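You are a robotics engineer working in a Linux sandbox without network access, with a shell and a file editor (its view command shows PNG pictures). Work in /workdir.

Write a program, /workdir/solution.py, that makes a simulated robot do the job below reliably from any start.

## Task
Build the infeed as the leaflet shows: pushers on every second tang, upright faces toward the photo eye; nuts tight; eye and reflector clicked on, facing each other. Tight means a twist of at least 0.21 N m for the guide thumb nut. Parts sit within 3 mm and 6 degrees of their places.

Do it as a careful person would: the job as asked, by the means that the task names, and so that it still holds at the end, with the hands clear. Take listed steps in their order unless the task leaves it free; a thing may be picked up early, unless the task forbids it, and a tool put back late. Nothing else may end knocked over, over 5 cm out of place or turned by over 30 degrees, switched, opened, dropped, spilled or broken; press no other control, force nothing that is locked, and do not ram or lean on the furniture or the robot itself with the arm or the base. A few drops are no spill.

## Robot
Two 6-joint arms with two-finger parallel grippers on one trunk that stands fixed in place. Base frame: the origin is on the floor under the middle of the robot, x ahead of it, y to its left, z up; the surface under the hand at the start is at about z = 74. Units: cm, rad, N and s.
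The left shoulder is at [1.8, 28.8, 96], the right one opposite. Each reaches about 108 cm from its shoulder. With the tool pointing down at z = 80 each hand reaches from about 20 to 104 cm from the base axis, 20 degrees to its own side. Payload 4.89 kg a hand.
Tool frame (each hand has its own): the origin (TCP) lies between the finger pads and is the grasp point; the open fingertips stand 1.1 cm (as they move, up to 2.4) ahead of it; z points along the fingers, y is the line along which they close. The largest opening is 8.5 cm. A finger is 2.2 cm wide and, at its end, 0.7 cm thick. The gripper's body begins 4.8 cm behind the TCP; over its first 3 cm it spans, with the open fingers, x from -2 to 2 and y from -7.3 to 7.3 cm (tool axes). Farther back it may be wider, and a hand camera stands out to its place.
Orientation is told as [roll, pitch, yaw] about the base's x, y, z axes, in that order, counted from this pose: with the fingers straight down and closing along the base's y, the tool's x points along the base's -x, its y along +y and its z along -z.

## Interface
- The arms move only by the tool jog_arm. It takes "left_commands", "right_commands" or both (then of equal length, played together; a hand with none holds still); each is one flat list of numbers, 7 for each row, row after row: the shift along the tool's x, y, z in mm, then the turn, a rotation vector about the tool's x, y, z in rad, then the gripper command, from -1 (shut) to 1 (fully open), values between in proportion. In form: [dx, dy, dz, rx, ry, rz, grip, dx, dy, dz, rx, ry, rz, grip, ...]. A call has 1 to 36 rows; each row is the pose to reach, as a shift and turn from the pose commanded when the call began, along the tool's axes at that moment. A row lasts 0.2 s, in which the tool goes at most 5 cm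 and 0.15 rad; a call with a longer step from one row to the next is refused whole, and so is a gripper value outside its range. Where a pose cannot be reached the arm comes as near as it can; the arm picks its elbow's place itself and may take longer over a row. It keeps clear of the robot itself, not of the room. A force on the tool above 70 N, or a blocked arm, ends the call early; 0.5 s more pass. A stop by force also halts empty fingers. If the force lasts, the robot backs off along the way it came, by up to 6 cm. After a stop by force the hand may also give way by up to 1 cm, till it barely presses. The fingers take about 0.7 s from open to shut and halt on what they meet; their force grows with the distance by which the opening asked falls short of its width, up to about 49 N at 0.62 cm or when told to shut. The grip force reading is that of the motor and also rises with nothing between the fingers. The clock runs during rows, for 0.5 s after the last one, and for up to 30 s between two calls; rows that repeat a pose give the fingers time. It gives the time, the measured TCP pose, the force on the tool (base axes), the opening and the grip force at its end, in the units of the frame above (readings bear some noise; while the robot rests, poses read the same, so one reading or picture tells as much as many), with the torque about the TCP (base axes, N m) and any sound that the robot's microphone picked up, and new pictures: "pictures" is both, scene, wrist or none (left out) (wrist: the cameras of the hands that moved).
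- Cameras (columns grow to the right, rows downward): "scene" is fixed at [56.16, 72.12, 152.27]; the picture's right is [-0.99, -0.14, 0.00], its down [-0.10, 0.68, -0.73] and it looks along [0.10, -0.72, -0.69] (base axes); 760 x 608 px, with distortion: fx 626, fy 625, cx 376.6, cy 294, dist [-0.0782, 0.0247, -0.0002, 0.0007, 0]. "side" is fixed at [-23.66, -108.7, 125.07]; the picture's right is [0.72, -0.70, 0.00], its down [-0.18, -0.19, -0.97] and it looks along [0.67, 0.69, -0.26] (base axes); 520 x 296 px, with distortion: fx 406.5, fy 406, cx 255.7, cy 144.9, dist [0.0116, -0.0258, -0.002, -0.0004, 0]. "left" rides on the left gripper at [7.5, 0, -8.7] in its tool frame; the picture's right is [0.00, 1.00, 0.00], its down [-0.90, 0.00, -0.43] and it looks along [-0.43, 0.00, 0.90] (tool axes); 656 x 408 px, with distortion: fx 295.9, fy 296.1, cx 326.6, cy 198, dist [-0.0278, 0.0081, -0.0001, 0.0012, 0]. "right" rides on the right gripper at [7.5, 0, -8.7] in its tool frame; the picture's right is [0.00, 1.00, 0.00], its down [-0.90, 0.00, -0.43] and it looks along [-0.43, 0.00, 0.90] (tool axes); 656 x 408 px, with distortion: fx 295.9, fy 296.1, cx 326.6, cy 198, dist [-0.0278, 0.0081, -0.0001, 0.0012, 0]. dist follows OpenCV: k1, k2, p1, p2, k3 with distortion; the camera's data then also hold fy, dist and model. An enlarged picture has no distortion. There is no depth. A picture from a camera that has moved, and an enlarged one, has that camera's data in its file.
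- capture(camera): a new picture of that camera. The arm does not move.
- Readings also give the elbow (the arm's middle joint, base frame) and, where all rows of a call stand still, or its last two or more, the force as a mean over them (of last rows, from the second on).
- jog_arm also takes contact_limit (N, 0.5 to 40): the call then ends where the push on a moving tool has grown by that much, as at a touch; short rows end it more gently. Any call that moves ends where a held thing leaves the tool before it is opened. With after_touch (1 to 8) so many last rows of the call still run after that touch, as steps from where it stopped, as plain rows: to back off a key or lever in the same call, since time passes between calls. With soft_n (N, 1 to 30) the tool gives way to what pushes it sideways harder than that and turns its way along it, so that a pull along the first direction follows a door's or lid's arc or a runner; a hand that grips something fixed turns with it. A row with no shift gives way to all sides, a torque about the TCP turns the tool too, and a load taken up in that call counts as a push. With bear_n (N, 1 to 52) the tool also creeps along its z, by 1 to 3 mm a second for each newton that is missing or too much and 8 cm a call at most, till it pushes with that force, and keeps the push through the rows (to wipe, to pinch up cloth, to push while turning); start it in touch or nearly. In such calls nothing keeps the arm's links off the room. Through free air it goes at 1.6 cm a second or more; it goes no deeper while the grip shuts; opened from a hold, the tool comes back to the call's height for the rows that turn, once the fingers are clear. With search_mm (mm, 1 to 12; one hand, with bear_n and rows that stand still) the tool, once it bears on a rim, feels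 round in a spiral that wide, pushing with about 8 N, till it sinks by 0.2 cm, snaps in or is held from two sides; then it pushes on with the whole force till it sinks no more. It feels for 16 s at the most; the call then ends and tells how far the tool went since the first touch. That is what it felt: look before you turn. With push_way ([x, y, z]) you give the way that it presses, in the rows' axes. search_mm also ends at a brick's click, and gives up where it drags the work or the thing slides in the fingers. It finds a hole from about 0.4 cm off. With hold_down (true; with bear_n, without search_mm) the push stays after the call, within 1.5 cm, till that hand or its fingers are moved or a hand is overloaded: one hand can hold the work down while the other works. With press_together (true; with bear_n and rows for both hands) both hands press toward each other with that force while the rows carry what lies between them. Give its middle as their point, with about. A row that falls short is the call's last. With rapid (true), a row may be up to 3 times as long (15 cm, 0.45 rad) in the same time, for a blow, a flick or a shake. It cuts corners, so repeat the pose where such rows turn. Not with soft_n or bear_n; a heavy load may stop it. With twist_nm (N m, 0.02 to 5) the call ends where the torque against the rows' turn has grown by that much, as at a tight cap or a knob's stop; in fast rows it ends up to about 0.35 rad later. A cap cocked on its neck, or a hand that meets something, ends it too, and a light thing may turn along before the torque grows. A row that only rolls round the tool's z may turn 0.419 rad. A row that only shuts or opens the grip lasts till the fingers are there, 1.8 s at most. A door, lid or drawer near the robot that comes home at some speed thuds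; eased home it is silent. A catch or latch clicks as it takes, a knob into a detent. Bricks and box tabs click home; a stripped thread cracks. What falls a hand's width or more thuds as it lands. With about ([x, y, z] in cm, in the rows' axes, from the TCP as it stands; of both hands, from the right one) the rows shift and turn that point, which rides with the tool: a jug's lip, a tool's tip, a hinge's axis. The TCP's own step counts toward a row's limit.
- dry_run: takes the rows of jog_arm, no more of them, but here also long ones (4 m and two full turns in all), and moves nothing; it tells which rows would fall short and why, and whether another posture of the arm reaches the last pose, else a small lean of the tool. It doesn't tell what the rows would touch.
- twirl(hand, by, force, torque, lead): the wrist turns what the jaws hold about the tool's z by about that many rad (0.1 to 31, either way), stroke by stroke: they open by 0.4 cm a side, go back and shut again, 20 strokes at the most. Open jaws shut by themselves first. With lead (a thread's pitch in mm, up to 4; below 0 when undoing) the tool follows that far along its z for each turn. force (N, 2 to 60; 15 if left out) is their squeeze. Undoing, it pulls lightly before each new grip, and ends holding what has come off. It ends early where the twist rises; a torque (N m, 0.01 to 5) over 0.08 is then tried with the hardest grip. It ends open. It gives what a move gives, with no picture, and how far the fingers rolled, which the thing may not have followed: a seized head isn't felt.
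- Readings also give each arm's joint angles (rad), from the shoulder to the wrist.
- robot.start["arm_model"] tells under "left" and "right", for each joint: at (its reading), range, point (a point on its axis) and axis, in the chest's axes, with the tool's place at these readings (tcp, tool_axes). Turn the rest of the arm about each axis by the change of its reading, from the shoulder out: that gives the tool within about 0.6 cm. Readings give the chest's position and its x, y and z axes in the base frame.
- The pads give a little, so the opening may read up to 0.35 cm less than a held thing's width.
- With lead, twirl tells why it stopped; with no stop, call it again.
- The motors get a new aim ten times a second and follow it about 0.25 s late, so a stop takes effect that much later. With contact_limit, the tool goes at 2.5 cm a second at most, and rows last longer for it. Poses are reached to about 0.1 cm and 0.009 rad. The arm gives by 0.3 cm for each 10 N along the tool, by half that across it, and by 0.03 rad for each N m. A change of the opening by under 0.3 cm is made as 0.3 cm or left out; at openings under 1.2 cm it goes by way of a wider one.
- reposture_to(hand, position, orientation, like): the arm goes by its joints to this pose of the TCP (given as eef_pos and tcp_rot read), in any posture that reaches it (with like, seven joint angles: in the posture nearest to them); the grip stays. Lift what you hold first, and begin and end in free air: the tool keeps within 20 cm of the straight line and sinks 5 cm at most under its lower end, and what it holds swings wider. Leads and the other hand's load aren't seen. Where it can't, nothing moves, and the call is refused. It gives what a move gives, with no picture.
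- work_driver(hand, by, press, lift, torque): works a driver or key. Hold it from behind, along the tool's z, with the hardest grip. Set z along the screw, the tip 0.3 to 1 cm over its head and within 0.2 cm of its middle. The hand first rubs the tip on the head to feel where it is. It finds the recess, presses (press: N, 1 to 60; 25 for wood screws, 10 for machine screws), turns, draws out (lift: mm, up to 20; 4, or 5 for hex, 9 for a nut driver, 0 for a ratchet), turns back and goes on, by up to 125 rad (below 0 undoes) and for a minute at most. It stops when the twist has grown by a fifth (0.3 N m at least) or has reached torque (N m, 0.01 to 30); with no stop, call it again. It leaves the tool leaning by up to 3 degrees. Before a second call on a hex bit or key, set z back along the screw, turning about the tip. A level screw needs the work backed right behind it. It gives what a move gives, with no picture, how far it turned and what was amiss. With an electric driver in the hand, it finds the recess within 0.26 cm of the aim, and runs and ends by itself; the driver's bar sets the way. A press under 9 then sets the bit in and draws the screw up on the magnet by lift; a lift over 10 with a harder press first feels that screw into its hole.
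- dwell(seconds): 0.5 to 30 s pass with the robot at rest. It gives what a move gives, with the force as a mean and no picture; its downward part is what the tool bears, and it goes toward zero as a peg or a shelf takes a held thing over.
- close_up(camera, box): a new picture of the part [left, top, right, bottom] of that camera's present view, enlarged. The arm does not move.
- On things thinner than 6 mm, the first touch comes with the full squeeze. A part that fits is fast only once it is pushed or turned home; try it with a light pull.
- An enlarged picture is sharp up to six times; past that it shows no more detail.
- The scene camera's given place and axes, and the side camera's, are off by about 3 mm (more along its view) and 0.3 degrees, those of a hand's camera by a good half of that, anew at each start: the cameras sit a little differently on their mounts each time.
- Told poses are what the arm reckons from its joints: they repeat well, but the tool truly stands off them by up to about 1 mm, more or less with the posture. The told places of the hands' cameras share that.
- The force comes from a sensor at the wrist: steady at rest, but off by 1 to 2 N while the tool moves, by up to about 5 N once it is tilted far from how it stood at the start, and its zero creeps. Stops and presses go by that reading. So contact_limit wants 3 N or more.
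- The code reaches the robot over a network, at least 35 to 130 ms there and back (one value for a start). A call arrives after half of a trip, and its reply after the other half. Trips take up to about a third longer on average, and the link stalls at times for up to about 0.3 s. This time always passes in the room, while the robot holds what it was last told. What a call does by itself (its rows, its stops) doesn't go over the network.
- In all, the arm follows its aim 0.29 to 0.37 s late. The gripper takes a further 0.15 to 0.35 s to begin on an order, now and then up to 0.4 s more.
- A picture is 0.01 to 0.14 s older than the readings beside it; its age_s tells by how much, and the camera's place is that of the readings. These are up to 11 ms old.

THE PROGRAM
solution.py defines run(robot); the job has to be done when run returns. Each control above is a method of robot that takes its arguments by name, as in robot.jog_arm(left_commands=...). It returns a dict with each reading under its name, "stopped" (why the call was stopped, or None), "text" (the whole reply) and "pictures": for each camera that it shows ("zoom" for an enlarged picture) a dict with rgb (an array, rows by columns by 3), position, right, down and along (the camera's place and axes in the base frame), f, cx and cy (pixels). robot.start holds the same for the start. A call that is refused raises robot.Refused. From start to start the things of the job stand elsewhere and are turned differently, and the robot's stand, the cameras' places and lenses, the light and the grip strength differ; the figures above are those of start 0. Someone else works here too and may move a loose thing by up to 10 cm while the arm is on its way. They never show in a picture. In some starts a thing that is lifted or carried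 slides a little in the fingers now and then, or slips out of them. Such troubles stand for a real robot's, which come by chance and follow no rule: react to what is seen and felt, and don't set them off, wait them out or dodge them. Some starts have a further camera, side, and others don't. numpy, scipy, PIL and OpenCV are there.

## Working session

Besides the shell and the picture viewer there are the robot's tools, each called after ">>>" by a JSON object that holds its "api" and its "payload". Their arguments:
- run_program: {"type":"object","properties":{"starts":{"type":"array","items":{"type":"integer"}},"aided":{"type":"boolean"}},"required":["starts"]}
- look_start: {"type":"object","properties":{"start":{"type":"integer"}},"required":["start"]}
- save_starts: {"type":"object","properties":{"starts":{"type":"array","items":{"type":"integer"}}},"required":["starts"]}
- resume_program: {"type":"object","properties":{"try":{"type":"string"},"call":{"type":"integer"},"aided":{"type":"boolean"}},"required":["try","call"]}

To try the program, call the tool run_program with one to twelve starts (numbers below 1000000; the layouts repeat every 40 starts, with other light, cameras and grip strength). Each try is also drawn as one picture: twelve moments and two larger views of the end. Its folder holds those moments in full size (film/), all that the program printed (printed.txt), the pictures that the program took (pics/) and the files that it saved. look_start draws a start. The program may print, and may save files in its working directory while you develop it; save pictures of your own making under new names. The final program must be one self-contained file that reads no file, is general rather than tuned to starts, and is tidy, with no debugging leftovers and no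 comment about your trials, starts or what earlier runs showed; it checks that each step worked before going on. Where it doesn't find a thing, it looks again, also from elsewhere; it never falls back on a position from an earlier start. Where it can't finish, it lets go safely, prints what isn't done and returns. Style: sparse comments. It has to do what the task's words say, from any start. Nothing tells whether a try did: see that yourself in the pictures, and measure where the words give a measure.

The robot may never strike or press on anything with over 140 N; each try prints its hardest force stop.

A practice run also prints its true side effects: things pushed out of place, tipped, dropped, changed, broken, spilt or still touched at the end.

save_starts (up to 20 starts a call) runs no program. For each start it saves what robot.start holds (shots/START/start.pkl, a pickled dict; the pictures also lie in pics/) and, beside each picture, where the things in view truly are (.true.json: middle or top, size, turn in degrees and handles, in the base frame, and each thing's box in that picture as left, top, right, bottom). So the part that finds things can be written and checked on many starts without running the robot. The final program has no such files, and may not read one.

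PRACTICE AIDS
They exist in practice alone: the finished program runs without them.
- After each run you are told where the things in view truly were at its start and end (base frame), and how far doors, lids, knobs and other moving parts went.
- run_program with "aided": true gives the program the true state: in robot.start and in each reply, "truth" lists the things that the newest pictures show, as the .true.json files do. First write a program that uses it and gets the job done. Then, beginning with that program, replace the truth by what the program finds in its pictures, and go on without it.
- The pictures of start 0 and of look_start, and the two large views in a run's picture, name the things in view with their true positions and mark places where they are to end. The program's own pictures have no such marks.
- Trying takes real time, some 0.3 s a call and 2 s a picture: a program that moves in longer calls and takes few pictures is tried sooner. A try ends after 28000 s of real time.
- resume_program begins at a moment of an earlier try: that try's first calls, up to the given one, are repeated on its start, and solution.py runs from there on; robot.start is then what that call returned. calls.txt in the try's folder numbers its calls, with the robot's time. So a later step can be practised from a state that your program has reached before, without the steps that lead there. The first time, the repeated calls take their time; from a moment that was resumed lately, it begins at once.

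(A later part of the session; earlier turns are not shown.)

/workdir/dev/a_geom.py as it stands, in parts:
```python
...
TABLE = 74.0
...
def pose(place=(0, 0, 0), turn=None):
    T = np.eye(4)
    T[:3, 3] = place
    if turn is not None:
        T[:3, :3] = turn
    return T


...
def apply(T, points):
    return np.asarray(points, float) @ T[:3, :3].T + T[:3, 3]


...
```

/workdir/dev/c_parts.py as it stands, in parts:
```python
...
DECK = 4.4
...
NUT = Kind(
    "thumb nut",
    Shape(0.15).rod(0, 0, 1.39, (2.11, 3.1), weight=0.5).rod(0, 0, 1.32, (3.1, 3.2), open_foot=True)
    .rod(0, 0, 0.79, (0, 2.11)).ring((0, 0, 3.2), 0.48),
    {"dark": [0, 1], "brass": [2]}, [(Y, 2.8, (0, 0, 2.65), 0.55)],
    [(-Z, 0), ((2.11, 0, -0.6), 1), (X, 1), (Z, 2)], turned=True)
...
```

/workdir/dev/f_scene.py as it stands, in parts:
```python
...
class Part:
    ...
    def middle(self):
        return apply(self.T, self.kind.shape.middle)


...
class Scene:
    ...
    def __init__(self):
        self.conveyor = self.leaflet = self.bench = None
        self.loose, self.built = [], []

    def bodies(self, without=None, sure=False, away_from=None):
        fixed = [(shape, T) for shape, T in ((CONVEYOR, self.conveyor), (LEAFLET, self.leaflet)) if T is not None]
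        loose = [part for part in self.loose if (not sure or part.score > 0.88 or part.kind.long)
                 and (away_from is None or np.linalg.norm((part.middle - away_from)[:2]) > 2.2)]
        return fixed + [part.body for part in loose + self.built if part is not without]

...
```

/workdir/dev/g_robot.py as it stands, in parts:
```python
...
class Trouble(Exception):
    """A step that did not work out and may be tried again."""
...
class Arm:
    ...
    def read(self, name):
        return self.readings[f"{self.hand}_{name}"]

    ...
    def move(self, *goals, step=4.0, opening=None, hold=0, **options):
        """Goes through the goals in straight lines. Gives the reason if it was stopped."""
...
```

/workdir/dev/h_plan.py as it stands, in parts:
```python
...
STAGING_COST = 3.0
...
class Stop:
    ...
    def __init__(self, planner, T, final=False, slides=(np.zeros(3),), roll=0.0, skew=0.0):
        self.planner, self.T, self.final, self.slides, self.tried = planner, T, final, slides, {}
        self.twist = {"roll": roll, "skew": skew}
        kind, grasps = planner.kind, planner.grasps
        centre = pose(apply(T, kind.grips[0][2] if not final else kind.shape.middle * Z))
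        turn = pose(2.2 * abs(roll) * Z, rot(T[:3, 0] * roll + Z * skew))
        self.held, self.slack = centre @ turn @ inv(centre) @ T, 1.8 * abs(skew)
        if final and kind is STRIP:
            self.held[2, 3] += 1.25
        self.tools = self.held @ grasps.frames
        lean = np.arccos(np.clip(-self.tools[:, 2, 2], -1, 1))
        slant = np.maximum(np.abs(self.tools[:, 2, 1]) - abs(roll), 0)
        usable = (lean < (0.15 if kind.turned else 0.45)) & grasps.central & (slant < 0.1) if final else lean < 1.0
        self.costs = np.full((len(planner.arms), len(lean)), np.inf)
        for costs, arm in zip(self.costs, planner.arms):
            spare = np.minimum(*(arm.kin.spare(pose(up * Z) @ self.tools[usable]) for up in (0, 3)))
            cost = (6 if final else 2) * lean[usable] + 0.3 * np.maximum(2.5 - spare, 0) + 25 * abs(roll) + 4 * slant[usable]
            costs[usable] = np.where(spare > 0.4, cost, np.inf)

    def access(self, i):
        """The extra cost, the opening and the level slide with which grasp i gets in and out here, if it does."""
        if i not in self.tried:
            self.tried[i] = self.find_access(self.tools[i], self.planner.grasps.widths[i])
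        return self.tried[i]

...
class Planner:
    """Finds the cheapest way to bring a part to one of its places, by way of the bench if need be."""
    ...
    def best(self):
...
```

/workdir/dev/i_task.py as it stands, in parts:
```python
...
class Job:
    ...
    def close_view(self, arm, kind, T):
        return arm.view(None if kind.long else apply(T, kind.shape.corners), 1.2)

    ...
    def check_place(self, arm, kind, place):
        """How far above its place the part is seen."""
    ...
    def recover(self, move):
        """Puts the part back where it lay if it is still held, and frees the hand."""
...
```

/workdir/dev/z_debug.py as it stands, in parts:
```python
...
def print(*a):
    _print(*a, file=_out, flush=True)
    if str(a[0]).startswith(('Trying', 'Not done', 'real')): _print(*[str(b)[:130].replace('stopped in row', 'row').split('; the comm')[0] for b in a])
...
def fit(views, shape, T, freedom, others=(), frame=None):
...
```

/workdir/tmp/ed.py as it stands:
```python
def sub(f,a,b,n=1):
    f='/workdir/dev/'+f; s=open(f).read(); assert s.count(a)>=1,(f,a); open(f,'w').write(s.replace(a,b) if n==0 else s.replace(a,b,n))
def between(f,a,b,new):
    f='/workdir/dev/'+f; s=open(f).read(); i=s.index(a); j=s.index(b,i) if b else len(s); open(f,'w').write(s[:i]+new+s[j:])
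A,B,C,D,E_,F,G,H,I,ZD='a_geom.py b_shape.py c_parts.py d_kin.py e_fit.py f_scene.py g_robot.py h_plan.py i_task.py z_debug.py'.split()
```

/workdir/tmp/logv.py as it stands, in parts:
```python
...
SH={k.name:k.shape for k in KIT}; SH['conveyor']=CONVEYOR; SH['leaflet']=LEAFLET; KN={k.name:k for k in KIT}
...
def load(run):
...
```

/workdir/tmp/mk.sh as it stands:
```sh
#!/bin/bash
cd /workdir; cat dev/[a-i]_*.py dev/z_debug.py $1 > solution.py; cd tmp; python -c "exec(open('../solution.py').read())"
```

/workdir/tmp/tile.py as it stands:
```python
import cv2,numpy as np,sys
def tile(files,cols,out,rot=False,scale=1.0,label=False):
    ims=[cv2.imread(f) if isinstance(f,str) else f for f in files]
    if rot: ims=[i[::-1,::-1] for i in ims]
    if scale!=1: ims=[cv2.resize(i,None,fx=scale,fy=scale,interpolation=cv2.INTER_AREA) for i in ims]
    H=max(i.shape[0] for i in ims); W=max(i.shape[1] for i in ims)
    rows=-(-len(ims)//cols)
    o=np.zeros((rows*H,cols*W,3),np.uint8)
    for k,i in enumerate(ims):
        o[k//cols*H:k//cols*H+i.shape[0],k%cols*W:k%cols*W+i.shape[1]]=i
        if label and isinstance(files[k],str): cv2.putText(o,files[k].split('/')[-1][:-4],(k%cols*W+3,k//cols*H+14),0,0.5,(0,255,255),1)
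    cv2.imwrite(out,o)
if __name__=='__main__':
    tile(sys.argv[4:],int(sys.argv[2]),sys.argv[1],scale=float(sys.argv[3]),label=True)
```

```bash
cd /workdir && cat dev/i_task.py
```

```text
# ---------------------------------------------------------------- the job

LEAD_IN = {PUSHER: 1.63, STRIP: 2.6, GUIDE: 1.41, NUT: 1.04, EYE: 1.24, REFLECTOR: 1.24}
SEATED = {PUSHER: 0.3, STRIP: 0.3, GUIDE: 0.3, NUT: 1.5, EYE: 0.8, REFLECTOR: 0.8}
THREAD_PITCH = 1.25
NUT_TORQUE = 0.35


class Job:
    def __init__(self, robot):
        readings = dict(robot.start)
        self.arms = [Arm(robot, hand, readings) for hand in HANDS]
        self.scene = Scene()
        self.busy = set(self.arms)
        self.lost_at = None
        self.searches = 0

    # ---- moving

    def travel(self, arm, goal, load=None):
        """Goes to a pose over the top of everything on the bench and clear of the leaflet."""
        for other in self.busy - {arm}:
            self.park(other)
        self.busy.add(arm)
        self.fly(arm, goal, load)

    def park(self, arm):
        self.busy.discard(arm)
        self.fly(arm, pose((52, arm.side * 55, 104), tool_turn(0)))

    def fly(self, arm, goal, load=None):
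        bodies = [(gripper_shape(round(max(arm.gap, arm.opening), 1)), np.eye(4))] + ([load] if load else [])
        tall = self.scene.leaflet is not None and Room([(LEAFLET, self.scene.leaflet), (SURROUNDINGS, self.scene.conveyor)])

        level = max([SAFE] + [apply(part.T, part.kind.shape.corners)[:, 2].max() + 1.5 for part in self.scene.loose])

        def safe(T):
            lowest = min(apply(T @ H, shape.corners)[:, 2].min() for shape, H in bodies) - 1.0 * bool(load)
            T = arm.within_reach(shifted(T, Z * max(level - lowest, 0)), 0.3)
            for _ in range(30 if tall else 0):
                if min(tall.clearance(shape, T @ H) for shape, H in bodies) > 0.9:
                    break
                T = shifted(T, -0.7 * X)
            return T

        start = safe(arm.aim)
        rise = [arm.within_reach(shifted(arm.aim, up * Z), 0.1) for up in np.arange(2.5, start[2, 3] - arm.aim[2, 3], 2.5)]
        stopped = arm.move(*rise, start, *map(safe, arm.line(start, safe(goal), 4.2)), step=4.8, hold=1)
        if stopped:
            raise Trouble(f"the {arm.hand} arm was stopped on its way: {stopped}")

    def retreat(self, arm):
        """Draws the open fingers back along their length."""
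        arm.move(*(arm.within_reach(backed(arm.aim, by), 0.1) for by in (2.5, 5, 7.5)))

    # ---- looking

    def survey(self):
        scene, views = self.scene, {arm: [] for arm in self.arms}
        for spots in (((76, 58), (80, 32), (76, 8)), ((66, 44), (70, 18), (66, -6))):
            for arm in self.arms:
                for x, y in spots:
                    self.travel(arm, pose((x, arm.side * y, 104), tool_turn(-arm.side * np.pi / 2)))
                    views[arm].append(arm.view())
            if scene.find_conveyor(sum(views.values(), [])):
                break
        else:
            raise Trouble("the conveyor was not found")
        scene.find_leaflet(sum(views.values(), []))
        places = [self.calibrate(arm, views[arm]) for arm in self.arms[::-1]]
        scene.conveyor = pose(np.mean(places, 0)[:3, 3], rot(Z * np.mean([heading(T[:, 0]) for T in places])))
        scene.find_leaflet(sum(views.values(), []))
        scene.observe(sum(views.values(), []))

    def calibrate(self, arm, views):
        conveyor = self.scene.conveyor
        for height in (15, 13, 17):
            looks = []
            for way in (arm.side, -arm.side):
                self.travel(arm, pose(apply(conveyor, (1.7 - 3 * way, 0, height)), tool_turn(-way * np.pi / 2)))
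                ends = (apply(conveyor, rectangle(x, 0, 1, 5, 5)) for x in (-9, 12))
                looks.append([arm.view()] + [arm.view(end, 0) for end in ends])
            arm.correction, T, score = calibrate(looks, CONVEYOR, conveyor)
            if score > 0.6:
                views += [look[0] for look in looks]
                for view in views:
                    view.T = view.told @ arm.correction
                return T
        raise Trouble(f"the {arm.hand} camera could not be set against the conveyor")

    def nearest_arm(self, spot):
        arm = min(self.arms, key=lambda arm: np.linalg.norm(arm.kin.base - spot) - 8 * (arm in self.busy))
        arm.opening = OPEN
        return arm

    def search(self, kind):
        """Looks over the bench until all parts of a sort are known, first where one was lost."""
        scene, tried = self.scene, []
        spots = [apply(scene.conveyor, (x, y, 0)) for x in (-8, 10, 28, 48, -28, -48) for y in (-15, 9)]
        if self.lost_at is not None:
            spots.sort(key=lambda spot: np.linalg.norm(spot - self.lost_at))
            spots = [self.lost_at + by * X for by in (0, 8, -8)] + spots
        for count, spot in enumerate(spots, self.searches):
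            arm = self.nearest_arm(spot)
            self.travel(arm, pose((*spot[:2], TABLE + 19), tool_turn((-1) ** count * np.pi / 2)))
            view = arm.view()
            scene.review([view])
            scene.find_nuts([view])
            for lost in filter(scene.lacks, KIT):
                for pixels in Evidence(scene, view, lost).patches(*((12, 300) if lost.long else (0.8, 35)))[:2]:
                    place = view.ground([pixels.mean(0)], TABLE + 3)[0]
                    if scene.lacks(lost) and all(was is not lost or np.linalg.norm(place - at) > 3 for was, at in tried):
                        tried.append((lost, place))
                        ray = None if lost.long else view.ground([pixels.mean(0)] * 2, TABLE + np.c_[[0, 8]])
                        scene.locate([view] + self.look_round(place, ray), lost, pixels)
            if not scene.lacks(kind):
                break
        self.searches += 1

    def look_round(self, place, points):
        """Pictures of a place from three sides."""
        arm, views = self.nearest_arm(place), []
        for yaw in sorted((-1.75, 0, 1.75), reverse=bool(yaw_and_lean(arm.aim)[0] > 0)):
            turn = tool_turn(yaw)
            self.travel(arm, pose((*(place + 3 * turn[:, 0])[:2], SAFE + (9 if points is None else 3)), turn))
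            views.append(arm.view(points, 4))
        return views

    def close_view(self, arm, kind, T):
        return arm.view(None if kind.long else apply(T, kind.shape.corners), 1.2)

    def inspect(self, arm, part):
        """Measures a loose part from above, and what lies round it. False if it lies otherwise than was thought."""
        scene, kind = self.scene, part.kind
        scene.loose.remove(part)
        views = [arm.view()]
        if not kind.long:
            views.append(self.close_view(arm, kind, part.T))
        found = first = scene.settle(views, part, 0.8 if kind.long else 0.5, scene.bodies())
        if kind in (EYE, REFLECTOR) or found.score < 0.95 and not kind.long:
            found = scene.reconsider(views, found if found.score else part, scene.bodies())
        if found.score < 0.8:
            raise Trouble(f"the {kind.name} is no longer where it was")
        scene.built.append(found)
        scene.observe(views[:1])
        scene.built.remove(found)
        part.T, part.score = found.T, found.score
        scene.loose.append(part)
        return np.linalg.norm(rotvec(inv(first.T) @ found.T)) < 0.3

    def sight_in_hand(self, arm, kind, H):
        """The pose of the held part in the tool's frame; it may have slid along the pads."""
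        views, others = [self.close_view(arm, kind, arm.tool @ H)], self.scene.bodies()
        frame, swing = arm.tool @ pose((0, 0, finger_reach(arm.gap) - 0.8)), 0.015 * kind.long
        T, score, _ = fit(views, kind.shape, arm.tool @ H, (0.2, 0.12, 0, 0, 0, swing), others, frame)
        if score < 0.7 or kind.long:
            slid, slid_score, _ = fit(views, kind.shape, arm.tool @ H, (0.4, 0.12, 0.4, 0, 0.12, swing), others, frame)
            if slid_score > score + 0.08:
                T, score = slid, slid_score
        if score < (0.5 if kind is NUT else 0.58):
            raise Trouble(f"the {kind.name} has slid between the fingers")
        return inv(arm.tool) @ T

    def seen_conveyor(self, view, others):
        """The shift that brings the known scene onto a picture; it makes up for the arm's own small errors."""
        scene = self.scene
        others = others + [part.body for part in scene.built + scene.loose]
        seen, score, _ = fit([view], CONVEYOR, scene.conveyor, (0.2, 0.2, 0.1, 0, 0, 0), others)
        return seen @ inv(scene.conveyor) if score > 0.5 else np.eye(4)

    def check_place(self, arm, kind, place):
        """How far above its place the part is seen."""
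        view = arm.view()
        place = self.seen_conveyor(view, [(kind.shape, place)]) @ place
        views = [view] if kind.long else [self.close_view(arm, kind, place)]
        freedom = (0.1, 0.1, 1.0 if kind is NUT else 0.3, 0, 0, 0.01 * kind.long)
        T, score, _ = fit(views, kind.shape, place, freedom, self.scene.bodies())
        if score < 0.55:
            raise Trouble(f"the {kind.name} is not seen on its place")
        return T[2, 3] - place[2, 3]

    # ---- handling

    def take(self, move):
        """Looks at the part from close by and grips it. Gives the move as it then stands."""
        arm, part, scene = move.arm, move.part, self.scene
        kind, tool = part.kind, move.pick.tools[move.index]
        arm.opening = OPEN
        self.travel(arm, backed(tool, np.clip((SAFE - tool[2, 3] + 1.5) / -tool[2, 2], 7, 12)))
        move = self.inspect(arm, part) and Planner(scene, self.arms, part).renewed(move)
        if not move:
            return None
        scene.loose.remove(part)
        tool = move.pick.tools[move.index]
        arm.move(arm.within_reach(backed(tool, 7), 0.1), opening=move.opening, hold=3)
        if arm.move(arm.within_reach(backed(tool, 3.5), 0.1), tool, step=1.0, hold=1, contact_limit=8):
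            raise Trouble(f"the fingers met something on the way to the {kind.name}")
        freedom = (0.25, 0.25, 0, 0, 0, 0.25 / kind.shape.radius * (not kind.turned))
        seen, score, _ = fit([self.close_view(arm, kind, part.T)], kind.shape, part.T, freedom, scene.bodies())
        if score < 0.5:
            raise Trouble(f"the {kind.name} is not between the fingers")
        arm.grip(0)
        if not max(move.width - 0.45, 0.04) < arm.gap < move.width + 0.3 + move.pick.slack:
            raise Trouble(f"the {kind.name} is not held as it should be")
        error = (inv(arm.tool) @ seen @ inv(part.T) @ tool)[:3, 3]
        move.H = pose(error * [1, 0, 1]) @ inv(move.grasp)
        return move

    def bring(self, move):
        """Lifts the part and holds it over its place."""
        arm, kind = move.arm, move.part.kind
        clear = [shifted(arm.aim, move.slide * t + up * Z) for t, up in ((0, 0.3), (1, 0.3), (1, 3))]
        if arm.move(*clear, step=1.0, contact_limit=15):
            raise Trouble(f"the {kind.name} did not come up freely")
        self.fly(arm, move.place.held @ move.grasp, (kind.shape, move.H))

    def set_down(self, move, held, T, release):
        """Lowers the held part till it bears on the bench."""
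        arm, part = move.arm, move.part
        tool = held @ inv(move.H)
        stages = [arm.within_reach(shifted(tool, up * Z), 0.1) for up in (6, 3, 1.2) if tool[2, 3] + up < arm.aim[2, 3]]
        if not arm.move(*stages, step=1.0, contact_limit=6):
            arm.move(shifted(tool, -0.6 * Z), step=0.2, contact_limit=4)
        if not arm.holds:
            raise Trouble(f"the {part.kind.name} has slipped out")
        part.T = T
        self.scene.loose.append(part)
        self.let_go(arm, release)

    def let_go(self, arm, opening):
        arm.grip(opening)
        self.retreat(arm)

    def line_up(self, move, H, height):
        """Holds the part so high over its place, by what the camera sees of both. Gives the tool's pose at the place."""
        arm, kind = move.arm, move.part.kind
        tool = move.place.held @ inv(H)
        for _ in range(3):
            if arm.move(arm.within_reach(shifted(tool, height * Z), 0.1), step=1.0, hold=1, contact_limit=8):
                raise Trouble(f"the {kind.name} met something over its place")
            H = self.sight_in_hand(arm, kind, move.H)
            before, tool = tool, self.seen_conveyor(arm.view(), [(kind.shape, arm.tool @ H)]) @ move.place.held @ inv(H)
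            if np.abs(apply(tool @ H, kind.shape.corners) - apply(before @ H, kind.shape.corners)).max() < 0.35:
                break
        arm.move(arm.within_reach(shifted(tool, (height - 0.3) * Z), 0.1), step=0.5, hold=1, contact_limit=8)
        return tool

    def insert(self, move):
        """Lowers the part onto its tang, studs or peg. Gives the tool's pose for the part's place."""
        arm, kind = move.arm, move.part.kind
        mouth = move.place.T[2, 3] + LEAD_IN[kind] - move.place.held[2, 3]
        for _ in range(3):
            tool = self.line_up(move, self.sight_in_hand(arm, kind, move.H), mouth + 0.7)
            arm.move(shifted(tool, -0.15 * Z * (kind is not STRIP)), step=0.2, contact_limit=8)
            if arm.tool[2, 3] - tool[2, 3] > SEATED[kind]:
                arm.move(hold=10, bear_n=10, search_mm=4, push_way=list(map(float, -arm.tool[2, :3])))
            if arm.tool[2, 3] - tool[2, 3] < SEATED[kind]:
                return tool
            arm.move(arm.within_reach(shifted(arm.aim, (mouth + 1.5) * Z), 0.1), step=1.0, hold=1)
        raise Trouble(f"the {kind.name} does not go onto its place")

    def twirl_tight(self, arm, seat):
        """Twirls a nut down its stud, keeping the fingers level with its head. Tells whether it came tight."""
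        for height in (0.55, 0.25, 0.1, 0.1, 0.1, 0.1):
            stopped = arm.call("twirl", hand=arm.hand, by=31, force=20, torque=NUT_TORQUE, lead=THREAD_PITCH)["stopped"] or ""
            arm.opening = arm.gap
            slipped_at = re.search(r"at about ([\d.]+) N m", stopped)
            if "torque asked" in stopped or slipped_at and float(slipped_at[1]) > 0.8 * NUT_TORQUE:
                return True
            arm.move(pose(seat[:3, 3] + height * Z, arm.aim[:3, :3]), step=0.5, contact_limit=8)
        return False

    def screw_down(self, move, seat):
        arm = move.arm
        for _ in range(3):
            tight = self.twirl_tight(arm, seat)
            self.let_go(arm, move.release)
            self.fly(arm, backed(seat, 7.5))
            height = self.check_place(arm, NUT, move.place.T)
            if tight and height < 0.35:
                return
            arm.move(shifted(seat, max(height - 0.2, 0) * Z), step=1.0, contact_limit=8)
        self.retreat(arm)
        raise Stuck("a thumb nut does not come tight on the guide")

    def click_on(self, arm, kind):
        for force in (48, 52, 52):
            arm.move(hold=15, bear_n=force, push_way=list(map(float, -arm.tool[2, :3])))
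            if arm.snapped:
                return
        raise Trouble(f"the {kind.name} did not click on")

    def build_in(self, move):
        arm, part, kind = move.arm, move.part, move.part.kind
        arm.snapped = False
        seat = self.insert(move)
        if kind is NUT:
            self.screw_down(move, seat)
        else:
            if kind in (EYE, REFLECTOR):
                self.click_on(arm, kind)
            self.let_go(arm, move.release)
            self.check_place(arm, kind, move.place.T)
        part.T = move.place.T
        self.scene.built.append(part)

    def recover(self, move):
        """Puts the part back where it lay if it is still held, and frees the hand."""
        arm, held = move.arm, shifted(move.pick.held, move.slide)
        arm.move(hold=3)
        if arm.holds and move.H is not None:
            with contextlib.suppress(Trouble):
                if np.linalg.norm((arm.tool @ move.H - held)[:3, 3]) > 3.5:
                    self.fly(arm, held @ move.grasp, (move.part.kind.shape, move.H))
                self.set_down(move, held, shifted(move.pick.T, move.slide), move.opening)
            if arm.holds:
                arm.move(shifted(arm.aim, (TABLE + 1 - arm.aim[2, 3]) * Z), step=0.5, contact_limit=5)
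        self.lost_at = arm.tool[:3, 3]
        if not arm.opening or arm.tool[2, 3] < SAFE:
            self.let_go(arm, max(arm.opening, min(arm.gap + 0.6, OPEN)))

    def carry_out(self, move):
        try:
            taken = self.take(move)
            if taken:
                move = taken
                self.bring(move)
                if move.place.final:
                    self.build_in(move)
                else:
                    self.set_down(move, move.place.held, move.place.T, move.release)
        except Trouble as trouble:
            print("Trying again:", trouble)
            self.recover(move)
            self.search(move.part.kind)

    # ---- the order of work

    def open_places(self, kind):
        return [T for T in places_for(kind, self.scene.conveyor)
                if all(part.kind is not kind or np.linalg.norm((part.T - T)[:3, 3]) > 1 for part in self.scene.built)]

    def shut_in(self, part):
        """Whether the finished infeed would leave no way to take this part."""
        scene = self.scene
        finished = [(kind.shape, T) for kind in KIT for T in places_for(kind, scene.conveyor)]
        planner = Planner(scene, self.arms, part, bodies=finished + [(CONVEYOR, scene.conveyor)])
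        return not planner.cheapest(planner.pick, [planner.pick])

    def next_move(self, kind):
        scene = self.scene
        for part in scene.loose:
            if part.kind is not PUSHER and np.linalg.norm(apply(inv(scene.conveyor), part.middle)[:2] / [24, 13]) < 1 \
                    and self.shut_in(part):
                planner = Planner(scene, self.arms, part, self.open_places(part.kind))
                move = planner.staged(planner.pick, min(part.kind.rest(part.T)[1], 1))
                if move:
                    return move
        planners = [Planner(scene, self.arms, part, self.open_places(kind)) for part in scene.loose if part.kind is kind]
        moves = [move for move in map(Planner.direct, planners) if move and move.cost < STAGING_COST]
        moves = moves or list(filter(None, map(Planner.best, planners)))
        return min(moves, key=lambda move: move.cost + 0.4 * (move.arm not in self.busy), default=None)

    def fit_all(self, kind):
        scene, idle = self.scene, 0
        for _ in range(5 * KIT[kind] + 12):
            if not self.open_places(kind):
                return
            move = self.next_move(kind)
            idle = 0 if move else idle + 1
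            if idle > 3:
                break
            try:
                if move:
                    self.carry_out(move)
                    continue
                for part in [part for part in scene.loose if part.kind is kind]:
                    scene.loose.remove(part)
                    self.lost_at = part.middle
                self.search(kind)
            except Trouble as trouble:
                print("Trying again:", trouble)
        if self.open_places(kind):
            raise Stuck(f"a {kind.name} " + ("was not found" if scene.lacks(kind) else "could not be brought to its place"))

    def build(self):
        self.survey()
        for kind in filter(self.scene.lacks, KIT):
            self.search(kind)
        for kind in KIT:
            self.fit_all(kind)


def run(robot):
    job = Job(robot)
    try:
        job.build()
    except (Trouble, Stuck) as reason:
        left = {kind: count - sum(part.kind is kind for part in job.scene.built) for kind, count in KIT.items()}
        print(f"Not done: {reason}. Still to fit:", ", ".join(f"{count} x {kind.name}" for kind, count in left.items() if count))
    for arm in list(job.busy):
        with contextlib.suppress(Trouble):
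            job.park(arm)
```

```bash
cd /workdir && cat tmp/stat.py tmp/pr.sh tmp/tro.sh tmp/ev.sh tmp/t4.py tmp/t3.py tmp/logv.py; ls runs | tr '\n' ' '; grep -h "fit check_place" runs/012*/log.txt | awk '{print $3,$4}' | sort | uniq -c | head -30
```

```text
import re,sys,glob,collections,numpy as np,os
d=collections.defaultdict(list)
for pat in sys.argv[1:]:
  for r in glob.glob(f'/workdir/runs/{pat}'):
    f=r+'/log.txt' if os.path.exists(r+'/log.txt') else r+'/printed.txt'
    prev=None
    for l in open(f):
        m=re.match(r'\s+fit (\w+) (.*?) v(\[.*?\]) d\[(.*?)\] r\[(.*?)\] s([\d.]+) n(\d+)',l)
        if m:
            key=(m[1],m[2]); 
            if prev==(key,m[3]): key=(m[1]+'2',m[2])
            prev=((m[1],m[2]),m[3]); d[key].append(float(m[6]))
for k,v in sorted(d.items()):
    v=np.sort(v); print(k,len(v),'low',v[:7],'med',np.median(v).round(2))
#!/bin/bash
# compact print of a run's log
sed -E -e 's/(left|right) joints allow a turn about the tool.s z of: \[[^]]*\]//' -e 's/stopped=.stopped in row ([0-9]+) \((left|right) hand\): the force on the tool changed by as much as was asked.*/TOUCH row \1/' -e "s/'push_way': \[[^]]*\]//" -e 's/([0-9]\.[0-9]{2})[0-9]{4,}/\1/g' /workdir/runs/$1/log.txt
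#!/bin/bash
# moves that had a trouble, in full
/workdir/tmp/pr.sh $1 | awk '/MOVE/{if(t)printf "%s",b; b="";t=0} {b=b $0 "\n"} /Trying|Not done|Trace/{t=1} END{if(t)printf "%s",b}' | sed -E 's/; the commanded pose.*//; s/ slide \[0. 0. 0.\]//; s/ +/ /g' | grep -v "twirl\|^LEFT\|TORQUE" | cut -c1-${2:-190}
#!/bin/bash
# events of a run, one line each
/workdir/tmp/pr.sh $1 | grep -E "MOVE|Trying|Not done|LOCATE|NOPLAN|SEARCH" | sed -E 's/; the commanded pose.*//; s/ slide \[0. 0. 0.\]//; s/ t[0-9]+ MOVE/ MOVE/; s/ +/ /g; s/ -> \[[^]]*\]//; s/ open[0-9.]+//; s/Trying again: /  ! /; s/\[ /[/g' | cut -c1-150
import sys; __name__='m'
exec(open('/workdir/tmp/logv.py').read())
run='014_start42'; vs,L=load(run); j=job_of(run,L['states'][205]); sc=j.scene
loc=[l for l in L['locates'] if l[0][0]==80][0]; part=Part(PUSHER,loc[4][0],1.1); sc.loose.append(part)
print([(p.kind.name,p.middle.round(1)) for p in sc.built],[T[:3,3] for T in j.open_places(PUSHER)])
P=Planner(sc,j.arms,part,j.open_places(PUSHER))
print('pickable',P.cheapest(P.pick,[P.pick]) is not None,'goals',[P.cheapest(g,[g]) is not None for g in P.goals])
G=P.grasps; 
for w in (1.6,2.2):
    ii=np.flatnonzero((G.widths==w)&np.isfinite(P.pick.costs).any(0)); print(w,len(ii),sum(P.pick.access(i) is not None for i in ii))
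    if w==2.2:
        for i in ii[:400:40]:
            t=P.pick.tools[i]; print(t[:3,3],t[:3,2],P.bench.clearance(gripper_shape(2.2),t).__round__(2),round(P.things.clearance(gripper_shape(2.2),t),2))
import sys; A=sys.argv[1:]; __name__='m'
exec(open('/workdir/tmp/logv.py').read())
run='014_start'+A[0]; vs,L=load(run); st=L["states"][int(A[1])] if len(A)<4 else L["states"][min(k for k in L["states"] if k>int(A[1]))]; j=job_of(run,st); sc=j.scene
kind=[k for k in KIT if A[2] in k.name][0]
print([(p.kind.name[-5:],p.middle.round(1),round(p.score,2)) for p in sc.loose if np.linalg.norm(p.middle-sc.conveyor[:3,3])<22], len(sc.built))
for part in [p for p in sc.loose if p.kind is kind]:
    P=Planner(sc,j.arms,part,j.open_places(kind)); print(part.middle,'slides',P.pick.slides,'open',[T[:3,3] for T in j.open_places(kind)])
    print('pickable',P.cheapest(P.pick,[P.pick]) is not None,'usable',np.isfinite(P.pick.costs).any(0).sum(),'goals',[P.cheapest(g,[g]) is not None for g in P.goals][:4])
exec(open('/workdir/tmp/lib.py').read())
SH={k.name:k.shape for k in KIT}; SH['conveyor']=CONVEYOR; SH['leaflet']=LEAFLET; KN={k.name:k for k in KIT}
class Views:
    def __init__(s): s.d=[]; s.corr={}
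    def __len__(s): return len(s.d)
    def __getitem__(s,i):
        d=dict(s.d[i]); d['rgb']=cv2.imdecode(d['rgb'],1); return unpack(d,s.corr.get(d['hand']))
def load(run):
    f=open(f'/workdir/runs/{run}/log.pkl','rb'); vs=Views(); L={'fits':[],'states':{},'locates':[]}
    while True:
        try: r=pickle.load(f)
        except Exception: break
        if isinstance(r,dict): vs.d=r['views']; L.update(r)
        elif r[0]=='view': vs.d.append(r[1])
        elif r[0]=='fit': L['fits'].append(r[1])
        elif r[0]=='locate': L['locates'].append(r[1])
        else: L['states'][r[1]]=r[2]
    if L['states']: vs.corr=dict(zip(HANDS,next(iter(L['states'].values()))['corr']))
    return vs,L
def scene_of(st):
    s=Scene(); s.conveyor,s.leaflet,s.bench=st['conveyor'],st['leaflet'],st['bench']
    s.loose=[Part(KN[n],T,c) for n,T,c in st['loose']]; s.built=[Part(KN[n],T,c) for n,T,c in st['built']]; return s
class Fake:
    Refused=KeyError
    def __init__(s,run): s.start=pickle.load(open(f"/workdir/shots/{int(run.split('start')[1])%40}/start.pkl",'rb'))
def job_of(run,st):
    j=Job(Fake(run)); j.scene=scene_of(st); return j
if __name__=='__main__':
    vs,L=load(sys.argv[1]); ims=[]
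    cols=int(sys.argv[2]); scale=float(sys.argv[3])
    for a in sys.argv[4:]:
        raw=a.endswith('r'); i=int(a.rstrip('r'))
        fs={}
        for f in L['fits']:
            if i in f[2] and (f[1] not in fs or f[5]>fs[f[1]][5]+0.04): fs[f[1]]=f
        bodies=[(SH[n],f[4]) for n,f in fs.items()]+[(SH[l[1]],T) for l in L['locates'] if i in l[0] for T in l[4]]
        im=draw(vs[i],[] if raw else bodies)
        cv2.putText(im,str(i),(3,18),0,0.6,(0,255,255),2); ims.append(im)
    tile(ims,cols,'/workdir/tmp/a.png',scale=scale)
002_start1 004_start0 005_start0 006_start0 007_start0 008_start16 008_start17 008_start19 008_start25 008_start27 008_start5 008_start6 008_start9 009_start13 009_start16 009_start17 009_start19 009_start25 009_start27 009_start32 009_start5 009_start6 009_start9 010_start0 011_start0 011_start13 011_start5 011_start6 012_start1 012_start10 012_start11 012_start16 012_start17 012_start19 012_start2 012_start25 012_start27 012_start7 012_start8 012_start9 013_start0 014_start40 014_start42 014_start45 014_start53       6 photo eye
     11 pusher v[25]
     12 pusher v[33]
     12 pusher v[41]
     10 pusher v[49]
      2 pusher v[54]
      1 pusher v[57]
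      1 reflector v[127]
      1 reflector v[130]
      1 reflector v[134]
      1 reflector v[140]
      1 reflector v[149]
      1 reflector v[154]
     17 side guide
     25 thumb nut
     21 wear strip
```

```bash
cd /workdir && grep -h "fit check_place" runs/012_start1*/log.txt | head -40; df -h /workdir | tail -1
```

```text
     fit check_place pusher v[25] d[-0.01 -0.05  0.2 ] r[0. 0. 0.] s0.90 n109
     fit check_place pusher v[33] d[0.03 0.04 0.18] r[0. 0. 0.] s0.91 n112
     fit check_place pusher v[41] d[0.01 0.08 0.16] r[0. 0. 0.] s0.90 n111
     fit check_place pusher v[49] d[-0.02 -0.06  0.21] r[0. 0. 0.] s0.87 n110
     fit check_place wear strip v[55] d[ 0.01 -0.    0.09] r[ 0.   0.  -0.4] s0.94 n214
     fit check_place wear strip v[61] d[-0.01 -0.01  0.11] r[ 0.   0.  -0.3] s0.90 n215
     fit check_place side guide v[67] d[-0.03  0.03  0.17] r[ 0.   0.  -0.1] s0.85 n220
     fit check_place side guide v[73] d[-0.   -0.06  0.17] r[0.  0.  0.1] s0.86 n235
     fit check_place thumb nut v[81] d[ 0.04 -0.01  0.07] r[0. 0. 0.] s0.75 n140
     fit check_place thumb nut v[89] d[ 0.04 -0.04  0.  ] r[0. 0. 0.] s0.77 n140
     fit check_place thumb nut v[97] d[-0.07  0.04 -0.03] r[0. 0. 0.] s0.78 n140
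     fit check_place thumb nut v[105] d[ 0.09  0.03 -0.01] r[0. 0. 0.] s0.78 n140
     fit check_place photo eye v[116] d[-0.01  0.04  0.11] r[0. 0. 0.] s0.78 n172
     fit check_place reflector v[127] d[0.07 0.02 0.03] r[0. 0. 0.] s0.91 n119
     fit check_place pusher v[25] d[-0.04 -0.04  0.28] r[0. 0. 0.] s0.87 n112
     fit check_place pusher v[33] d[-0.05 -0.08  0.21] r[0. 0. 0.] s0.88 n114
     fit check_place pusher v[41] d[-0.04 -0.07  0.22] r[0. 0. 0.] s0.86 n106
     fit check_place pusher v[49] d[ 0.06 -0.01  0.08] r[0. 0. 0.] s0.90 n118
     fit check_place wear strip v[55] d[ 0.02 -0.02  0.11] r[ 0.   0.  -0.2] s0.89 n211
     fit check_place wear strip v[61] d[0.04 0.01 0.11] r[0. 0. 0.] s0.92 n214
     fit check_place side guide v[67] d[0.   0.04 0.19] r[0.  0.  0.1] s0.68 n230
     fit check_place side guide v[73] d[-0.01 -0.07  0.19] r[0.  0.  0.2] s0.90 n224
     fit check_place thumb nut v[81] d[ 0.07  0.01 -0.03] r[0. 0. 0.] s0.78 n140
     fit check_place thumb nut v[89] d[0.05 0.05 0.  ] r[0. 0. 0.] s0.71 n140
     fit check_place thumb nut v[97] d[ 0.09 -0.02 -0.01] r[0. 0. 0.] s0.77 n153
     fit check_place photo eye v[140] d[-0.02  0.02  0.12] r[0. 0. 0.] s0.79 n172
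     fit check_place reflector v[154] d[-0.    0.03  0.14] r[0. 0. 0.] s0.91 n120
     fit check_place pusher v[25] d[0.   0.08 0.2 ] r[0. 0. 0.] s0.94 n114
     fit check_place pusher v[33] d[0.   0.03 0.15] r[0. 0. 0.] s0.92 n115
     fit check_place pusher v[41] d[-0.02 -0.04  0.22] r[0. 0. 0.] s0.84 n114
     fit check_place pusher v[49] d[-0.05 -0.06  0.21] r[0. 0. 0.] s0.91 n111
     fit check_place pusher v[25] d[-0.01 -0.07  0.15] r[0. 0. 0.] s0.87 n102
     fit check_place pusher v[33] d[0.03 0.07 0.2 ] r[0. 0. 0.] s0.89 n107
     fit check_place pusher v[41] d[ 0.01 -0.    0.16] r[0. 0. 0.] s0.85 n105
     fit check_place pusher v[49] d[ 0.03 -0.08  0.29] r[0. 0. 0.] s0.85 n105
     fit check_place wear strip v[58] d[ 0.02 -0.01  0.09] r[ 0.   0.  -0.1] s0.90 n215
     fit check_place wear strip v[64] d[-0.03  0.01  0.1 ] r[0. 0. 0.] s0.92 n213
     fit check_place side guide v[70] d[ 0.   -0.06  0.08] r[ 0.  0. -0.] s0.82 n224
     fit check_place side guide v[84] d[ 0.   -0.06  0.21] r[ 0.   0.  -0.1] s0.88 n224
     fit check_place thumb nut v[92] d[ 0.01 -0.05  0.02] r[0. 0. 0.] s0.77 n140
/dev/vda        252G  5.9G   76G   8% /
```

```bash
cd /workdir/tmp && cat lib.py | head -40; cat > t7.py <<'EOF'
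import sys,glob,collections; __name__='m'
exec(open('/workdir/tmp/logv.py').read())
out=collections.defaultdict(list)
for r in sorted(glob.glob('/workdir/runs/012_*'))+sorted(glob.glob('/workdir/runs/014_*')):
    run=r.split('/')[-1]; vs,L=load(run)
    for f in L['fits']:
        if f[0]!='check_place': continue
        kind=KN[f[1]]; views=[vs[i] for i in f[2]]; place=f[3]; others=[(SH[n],U) for n,U in f[7]]
        freedom=(0.1,0.1,1.2,0,0.06*kind.long,0.01*kind.long)
        T,score,_=fit(views,kind.shape,place,freedom,others,place@pose(kind.shape.middle))
        h=apply(T-place,kind.shape.corners)[:,2].max()
        out[kind.name].append((round(h,2),round(score,2),round(f[5],2),run,f[2]))
for k,v in out.items():
    v.sort(); print(k,len(v),'low',v[:2],'med',v[len(v)//2][0]); print('   high',v[-5:]); print('   weak',sorted(v,key=lambda x:x[1])[:3])
EOF
python t7.py
```

```text
import glob,pickle,sys,time,json,os
sys.path.insert(0,'/workdir/tmp')
exec(''.join(open(f).read() for f in sorted(glob.glob('/workdir/dev/[a-i]_*.py'))))
from tile import tile
np.set_printoptions(precision=2,suppress=True,linewidth=170)
def draw(view,bodies):
    im=view.rgb[:,:,::-1].astype(np.uint8).copy()
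    for shape,T in bodies:
        g=Edges(view,shape,T,0.1,[b for b in bodies if b[1] is not T])
        if g.count:
            for p in g.start: cv2.circle(im,tuple(np.rint(p*8).astype(int)),3,(255,0,255),-1,cv2.LINE_AA,3)
    return im
NAMES={'chain pusher':PUSHER,'wear strip':STRIP,'side guide':GUIDE,'guide thumb nut':NUT,'photo eye':EYE,'reflector':REFLECTOR}
def compare(scene,things):
    out=[]; used=set()
    for t in things:
        k=NAMES.get(t['name'])
        if not k: continue
        c=[p for p in scene.loose if p.kind is k and np.linalg.norm(p.middle[:2]-t['centre'][:2])<1.5]
        if not c: out.append(f"MISS {k.name} {t['centre'][:2]}"); continue
        p=c[0]; used.add(id(p)); e=np.linalg.norm(p.middle-t['centre'])
        ax=p.T[:3,0] if k not in (EYE,REFLECTOR) else (p.T[:3,0] if k is EYE else p.T[:3,1])
        a=np.degrees(heading(ax))-t['yaw']+(90 if k is EYE else 0)
        m={PUSHER:360,GUIDE:360,STRIP:180,NUT:1e-9}.get(k,180); a=(a+m/2)%m-m/2
        if e>0.7 or abs(a)>10 or (k not in(EYE,REFLECTOR) and p.T[2,2]<.99): out.append(f"BAD {k.name} {t['centre'][:2]} e{e:.1f} a{a:.0f} s{p.score:.2f} up{p.T[2,2]:.1f}")
    out+=[f'EXTRA {p.kind.name} {p.middle[:2].round(0)} s{p.score:.2f}' for p in scene.loose if id(p) not in used]
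    return out
def unpack(d,corr=None):
    v=View.__new__(View); v.__dict__.update(d); v.rgb=d['rgb'].astype(np.float32)
    v.blockers=[(gripper_shape(8.5,False),T) if isinstance(T,np.ndarray) else (gripper_shape(T[0],False),T[1]) for T in d['blockers']]
    if corr is not None: v.T=v.told@corr
    return v
def survey(st,run='009'):
    d=pickle.load(open(f'/workdir/runs/{run}_start{st}/data.pkl','rb'))
    views=[unpack(p,d['cal'][h][1]) for h in HANDS for p in d['survey'][h]]
    near=[unpack(l[0],d['cal'][h][1]) for h in HANDS for l in d['cal'][h][0]]
    return views,near,d['cal']['left'][2]Traceback (most recent call last):
  File "/workdir/tmp/t7.py", line 5, in <module>
    run=r.split('/')[-1]; vs,L=load(run)
                               ~~~~^^^^^
  File "<string>", line 9, in load
FileNotFoundError: [Errno 2] No such file or directory: '/workdir/runs/012_start11/log.pkl'
```

```bash
cd /workdir/tmp && sed -i "s|run=r.split('/')\[-1\]; vs,L=load(run)|run=r.split('/')[-1]\n    if not os.path.exists(r+'/log.pkl'): continue\n    vs,L=load(run)|" t7.py && time python t7.py
```

```text
pusher 36 low [(np.float64(0.06), np.float64(0.9), np.float64(0.9), '012_start10', [49]), (np.float64(0.15), np.float64(0.89), np.float64(0.89), '014_start45', [47])] med 0.21
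   high [(np.float64(0.32), np.float64(0.84), np.float64(0.84), '012_start7', [41]), (np.float64(1.02), np.float64(0.71), np.float64(0.83), '012_start27', [54]), (np.float64(1.06), np.float64(0.71), np.float64(0.84), '014_start45', [68]), (np.float64(1.1), np.float64(0.74), np.float64(0.84), '012_start27', [41]), (np.float64(1.13), np.float64(0.73), np.float64(0.84), '012_start27', [25])]
   weak [(np.float64(1.02), np.float64(0.71), np.float64(0.83), '012_start27', [54]), (np.float64(1.06), np.float64(0.71), np.float64(0.84), '014_start45', [68]), (np.float64(1.13), np.float64(0.73), np.float64(0.84), '012_start27', [25])]
wear strip 18 low [(np.float64(0.14), np.float64(0.9), np.float64(0.91), '012_start27', [66]), (np.float64(0.18), np.float64(0.94), np.float64(0.94), '012_start1', [55])] med 0.24
   high [(np.float64(0.32), np.float64(0.9), np.float64(0.89), '012_start7', [63]), (np.float64(0.34), np.float64(0.85), np.float64(0.83), '014_start40', [280]), (np.float64(0.35), np.float64(0.84), np.float64(0.82), '012_start7', [55]), (np.float64(2.03), np.float64(0.79), np.float64(0.52), '014_start45', [98]), (np.float64(2.23), np.float64(0.79), np.float64(0.49), '014_start40', [292])]
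   weak [(np.float64(0.26), np.float64(0.78), np.float64(0.77), '012_start2', [55]), (np.float64(2.03), np.float64(0.79), np.float64(0.52), '014_start45', [98]), (np.float64(2.23), np.float64(0.79), np.float64(0.49), '014_start40', [292])]
side guide 17 low [(np.float64(-0.2), np.float64(0.73), np.float64(0.61), '014_start42', [227]), (np.float64(-0.03), np.float64(0.62), np.float64(0.45), '014_start53', [128])] med 0.23
   high [(np.float64(0.4), np.float64(0.89), np.float64(0.9), '012_start10', [73]), (np.float64(0.44), np.float64(0.89), np.float64(0.87), '012_start7', [69]), (np.float64(0.53), np.float64(0.75), np.float64(0.8), '014_start42', [263]), (np.float64(0.54), np.float64(0.85), np.float64(0.86), '012_start27', [72]), (np.float64(0.55), np.float64(0.8), np.float64(0.82), '012_start2', [70])]
   weak [(np.float64(-0.03), np.float64(0.62), np.float64(0.45), '014_start53', [128]), (np.float64(0.25), np.float64(0.7), np.float64(0.68), '012_start10', [67]), (np.float64(-0.2), np.float64(0.73), np.float64(0.61), '014_start42', [227])]
thumb nut 23 low [(np.float64(0.05), np.float64(0.79), np.float64(0.81), '012_start27', [107]), (np.float64(0.06), np.float64(0.76), np.float64(0.75), '012_start16', [120])] med 0.14
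   high [(np.float64(0.22), np.float64(0.79), np.float64(0.8), '012_start27', [115]), (np.float64(0.23), np.float64(0.76), np.float64(0.8), '012_start27', [99]), (np.float64(0.26), np.float64(0.73), np.float64(0.77), '012_start1', [89]), (np.float64(0.27), np.float64(0.75), np.float64(0.75), '012_start1', [81]), (np.float64(0.28), np.float64(0.75), np.float64(0.78), '012_start16', [112])]
   weak [(np.float64(0.14), np.float64(0.66), np.float64(0.7), '012_start2', [92]), (np.float64(0.11), np.float64(0.71), np.float64(0.71), '012_start10', [89]), (np.float64(0.14), np.float64(0.73), np.float64(0.77), '012_start10', [97])]
photo eye 7 low [(np.float64(0.01), np.float64(0.75), np.float64(0.75), '014_start53', [547]), (np.float64(0.03), np.float64(0.78), np.float64(0.77), '012_start16', [138])] med 0.11
   high [(np.float64(0.1), np.float64(0.78), np.float64(0.78), '012_start1', [116]), (np.float64(0.11), np.float64(0.79), np.float64(0.79), '012_start10', [140]), (np.float64(0.18), np.float64(0.8), np.float64(0.8), '012_start2', [119]), (np.float64(0.19), np.float64(0.77), np.float64(0.76), '012_start7', [123]), (np.float64(0.21), np.float64(0.8), np.float64(0.8), '012_start27', [129])]
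   weak [(np.float64(0.01), np.float64(0.75), np.float64(0.75), '014_start53', [547]), (np.float64(0.19), np.float64(0.77), np.float64(0.76), '012_start7', [123]), (np.float64(0.03), np.float64(0.78), np.float64(0.77), '012_start16', [138])]
reflector 8 low [(np.float64(-0.02), np.float64(0.87), np.float64(0.87), '012_start16', [149]), (np.float64(0.0), np.float64(0.86), np.float64(0.86), '012_start2', [130])] med 0.06
   high [(np.float64(0.05), np.float64(0.92), np.float64(0.91), '012_start1', [127]), (np.float64(0.06), np.float64(0.92), np.float64(0.92), '014_start45', [1423]), (np.float64(0.12), np.float64(0.88), np.float64(0.89), '012_start7', [134]), (np.float64(0.12), np.float64(0.89), np.float64(0.89), '014_start53', [575]), (np.float64(0.14), np.float64(0.92), np.float64(0.91), '012_start10', [154])]
   weak [(np.float64(0.0), np.float64(0.86), np.float64(0.86), '012_start2', [130]), (np.float64(-0.02), np.float64(0.87), np.float64(0.87), '012_start16', [149]), (np.float64(0.12), np.float64(0.88), np.float64(0.89), '012_start7', [134])]
real	0m11.413s
user	0m13.888s
sys	0m2.857s
```

```bash
cd /workdir/tmp && cat > e1.py <<'EOF'
exec(open('/workdir/tmp/ed.py').read())
between(I,'        views = [view] if kind.long else [self.close_view(arm, kind, place)]\n        freedom','    # ---- handling','''        views, frame = [view] if kind.long else [self.close_view(arm, kind, place)], place @ pose(kind.shape.middle)
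        seated, raised = (fit(views, kind.shape, place, (0.1, 0.1, up, 0, pitch * kind.long, 0.01 * kind.long),
                              self.scene.bodies(), frame) for up, pitch in ((0.3, 0), (1.2, 0.06)))
        T, score, _ = raised if raised[1] > seated[1] + 0.06 * (kind is not NUT) else seated
        if score < 0.55:
            raise Trouble(f"the {kind.name} is not seen on its place")
        return apply(T - place, kind.shape.middle)[2]

''')
sub(I,'''            self.check_place(arm, kind, move.place.T)
        part.T''','''            if self.check_place(arm, kind, move.place.T) > 0.55:
                raise Trouble(f"the {kind.name} stands too high")
        part.T''')
sub(I,'''        moves = [move for move in map(Planner.direct, planners) if move and move.cost < STAGING_COST]
        moves = moves or''','''        moves = [planner.best() for planner in planners if planner.part.middle[2] > TABLE + DECK - 1]
        moves = list(filter(None, moves))
        moves = moves or [move for move in map(Planner.direct, planners) if move and move.cost < STAGING_COST]
        moves = moves or''')
sub(I,'''            print("Trying again:", trouble)
            self.recover(move)''','''            print("Trying again:", trouble)
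            self.scene.failed_grasps.append(move.pick.tools[move.index])
            self.recover(move)''')
sub(F,'self.loose, self.built = [], []','self.loose, self.built, self.failed_grasps = [], [], []')
sub(H,'''        self.costs = np.full((len(planner.arms), len(lean)), np.inf)
''','''        dislike = sum((np.abs(self.tools - T)[:, :3].max(1) < [2, 2, 0.2, 0.8]).all(1) * 0.7
                      for T in planner.scene.failed_grasps) + (6 if final else 2) * lean + 25 * abs(roll) + 4 * slant
        self.costs = np.full((len(planner.arms), len(lean)), np.inf)
''')
between(H,'            cost = (6 if final else 2) * lean[usable]','\n    def access','''            costs[usable] = np.where(spare > 0.4, dislike[usable] + 0.3 * np.maximum(2.5 - spare, 0), np.inf)
''')
EOF
python e1.py && ./mk.sh && sed -n '/^class Stop/,/def access/p' ../dev/h_plan.py
```

```text
class Stop:
    """A pose of a part at which an arm takes or leaves it, with the cost of each grasp there.

    At the edge of the arm's reach a long part may be held rolled about its length,
    and in a tight corner a small one may be taken askew.
    """

    def __init__(self, planner, T, final=False, slides=(np.zeros(3),), roll=0.0, skew=0.0):
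        self.planner, self.T, self.final, self.slides, self.tried = planner, T, final, slides, {}
        self.twist = {"roll": roll, "skew": skew}
        kind, grasps = planner.kind, planner.grasps
        centre = pose(apply(T, kind.grips[0][2] if not final else kind.shape.middle * Z))
        turn = pose(2.2 * abs(roll) * Z, rot(T[:3, 0] * roll + Z * skew))
        self.held, self.slack = centre @ turn @ inv(centre) @ T, 1.8 * abs(skew)
        if final and kind is STRIP:
            self.held[2, 3] += 1.25
        self.tools = self.held @ grasps.frames
        lean = np.arccos(np.clip(-self.tools[:, 2, 2], -1, 1))
        slant = np.maximum(np.abs(self.tools[:, 2, 1]) - abs(roll), 0)
        usable = (lean < (0.15 if kind.turned else 0.45)) & grasps.central & (slant < 0.1) if final else lean < 1.0
        dislike = sum((np.abs(self.tools - T)[:, :3].max(1) < [2, 2, 0.2, 0.8]).all(1) * 0.7
                      for T in planner.scene.failed_grasps) + (6 if final else 2) * lean + 25 * abs(roll) + 4 * slant
        self.costs = np.full((len(planner.arms), len(lean)), np.inf)
        for costs, arm in zip(self.costs, planner.arms):
            spare = np.minimum(*(arm.kin.spare(pose(up * Z) @ self.tools[usable]) for up in (0, 3)))
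            costs[usable] = np.where(spare > 0.4, dislike[usable] + 0.3 * np.maximum(2.5 - spare, 0), np.inf)

    def access(self, i):
```

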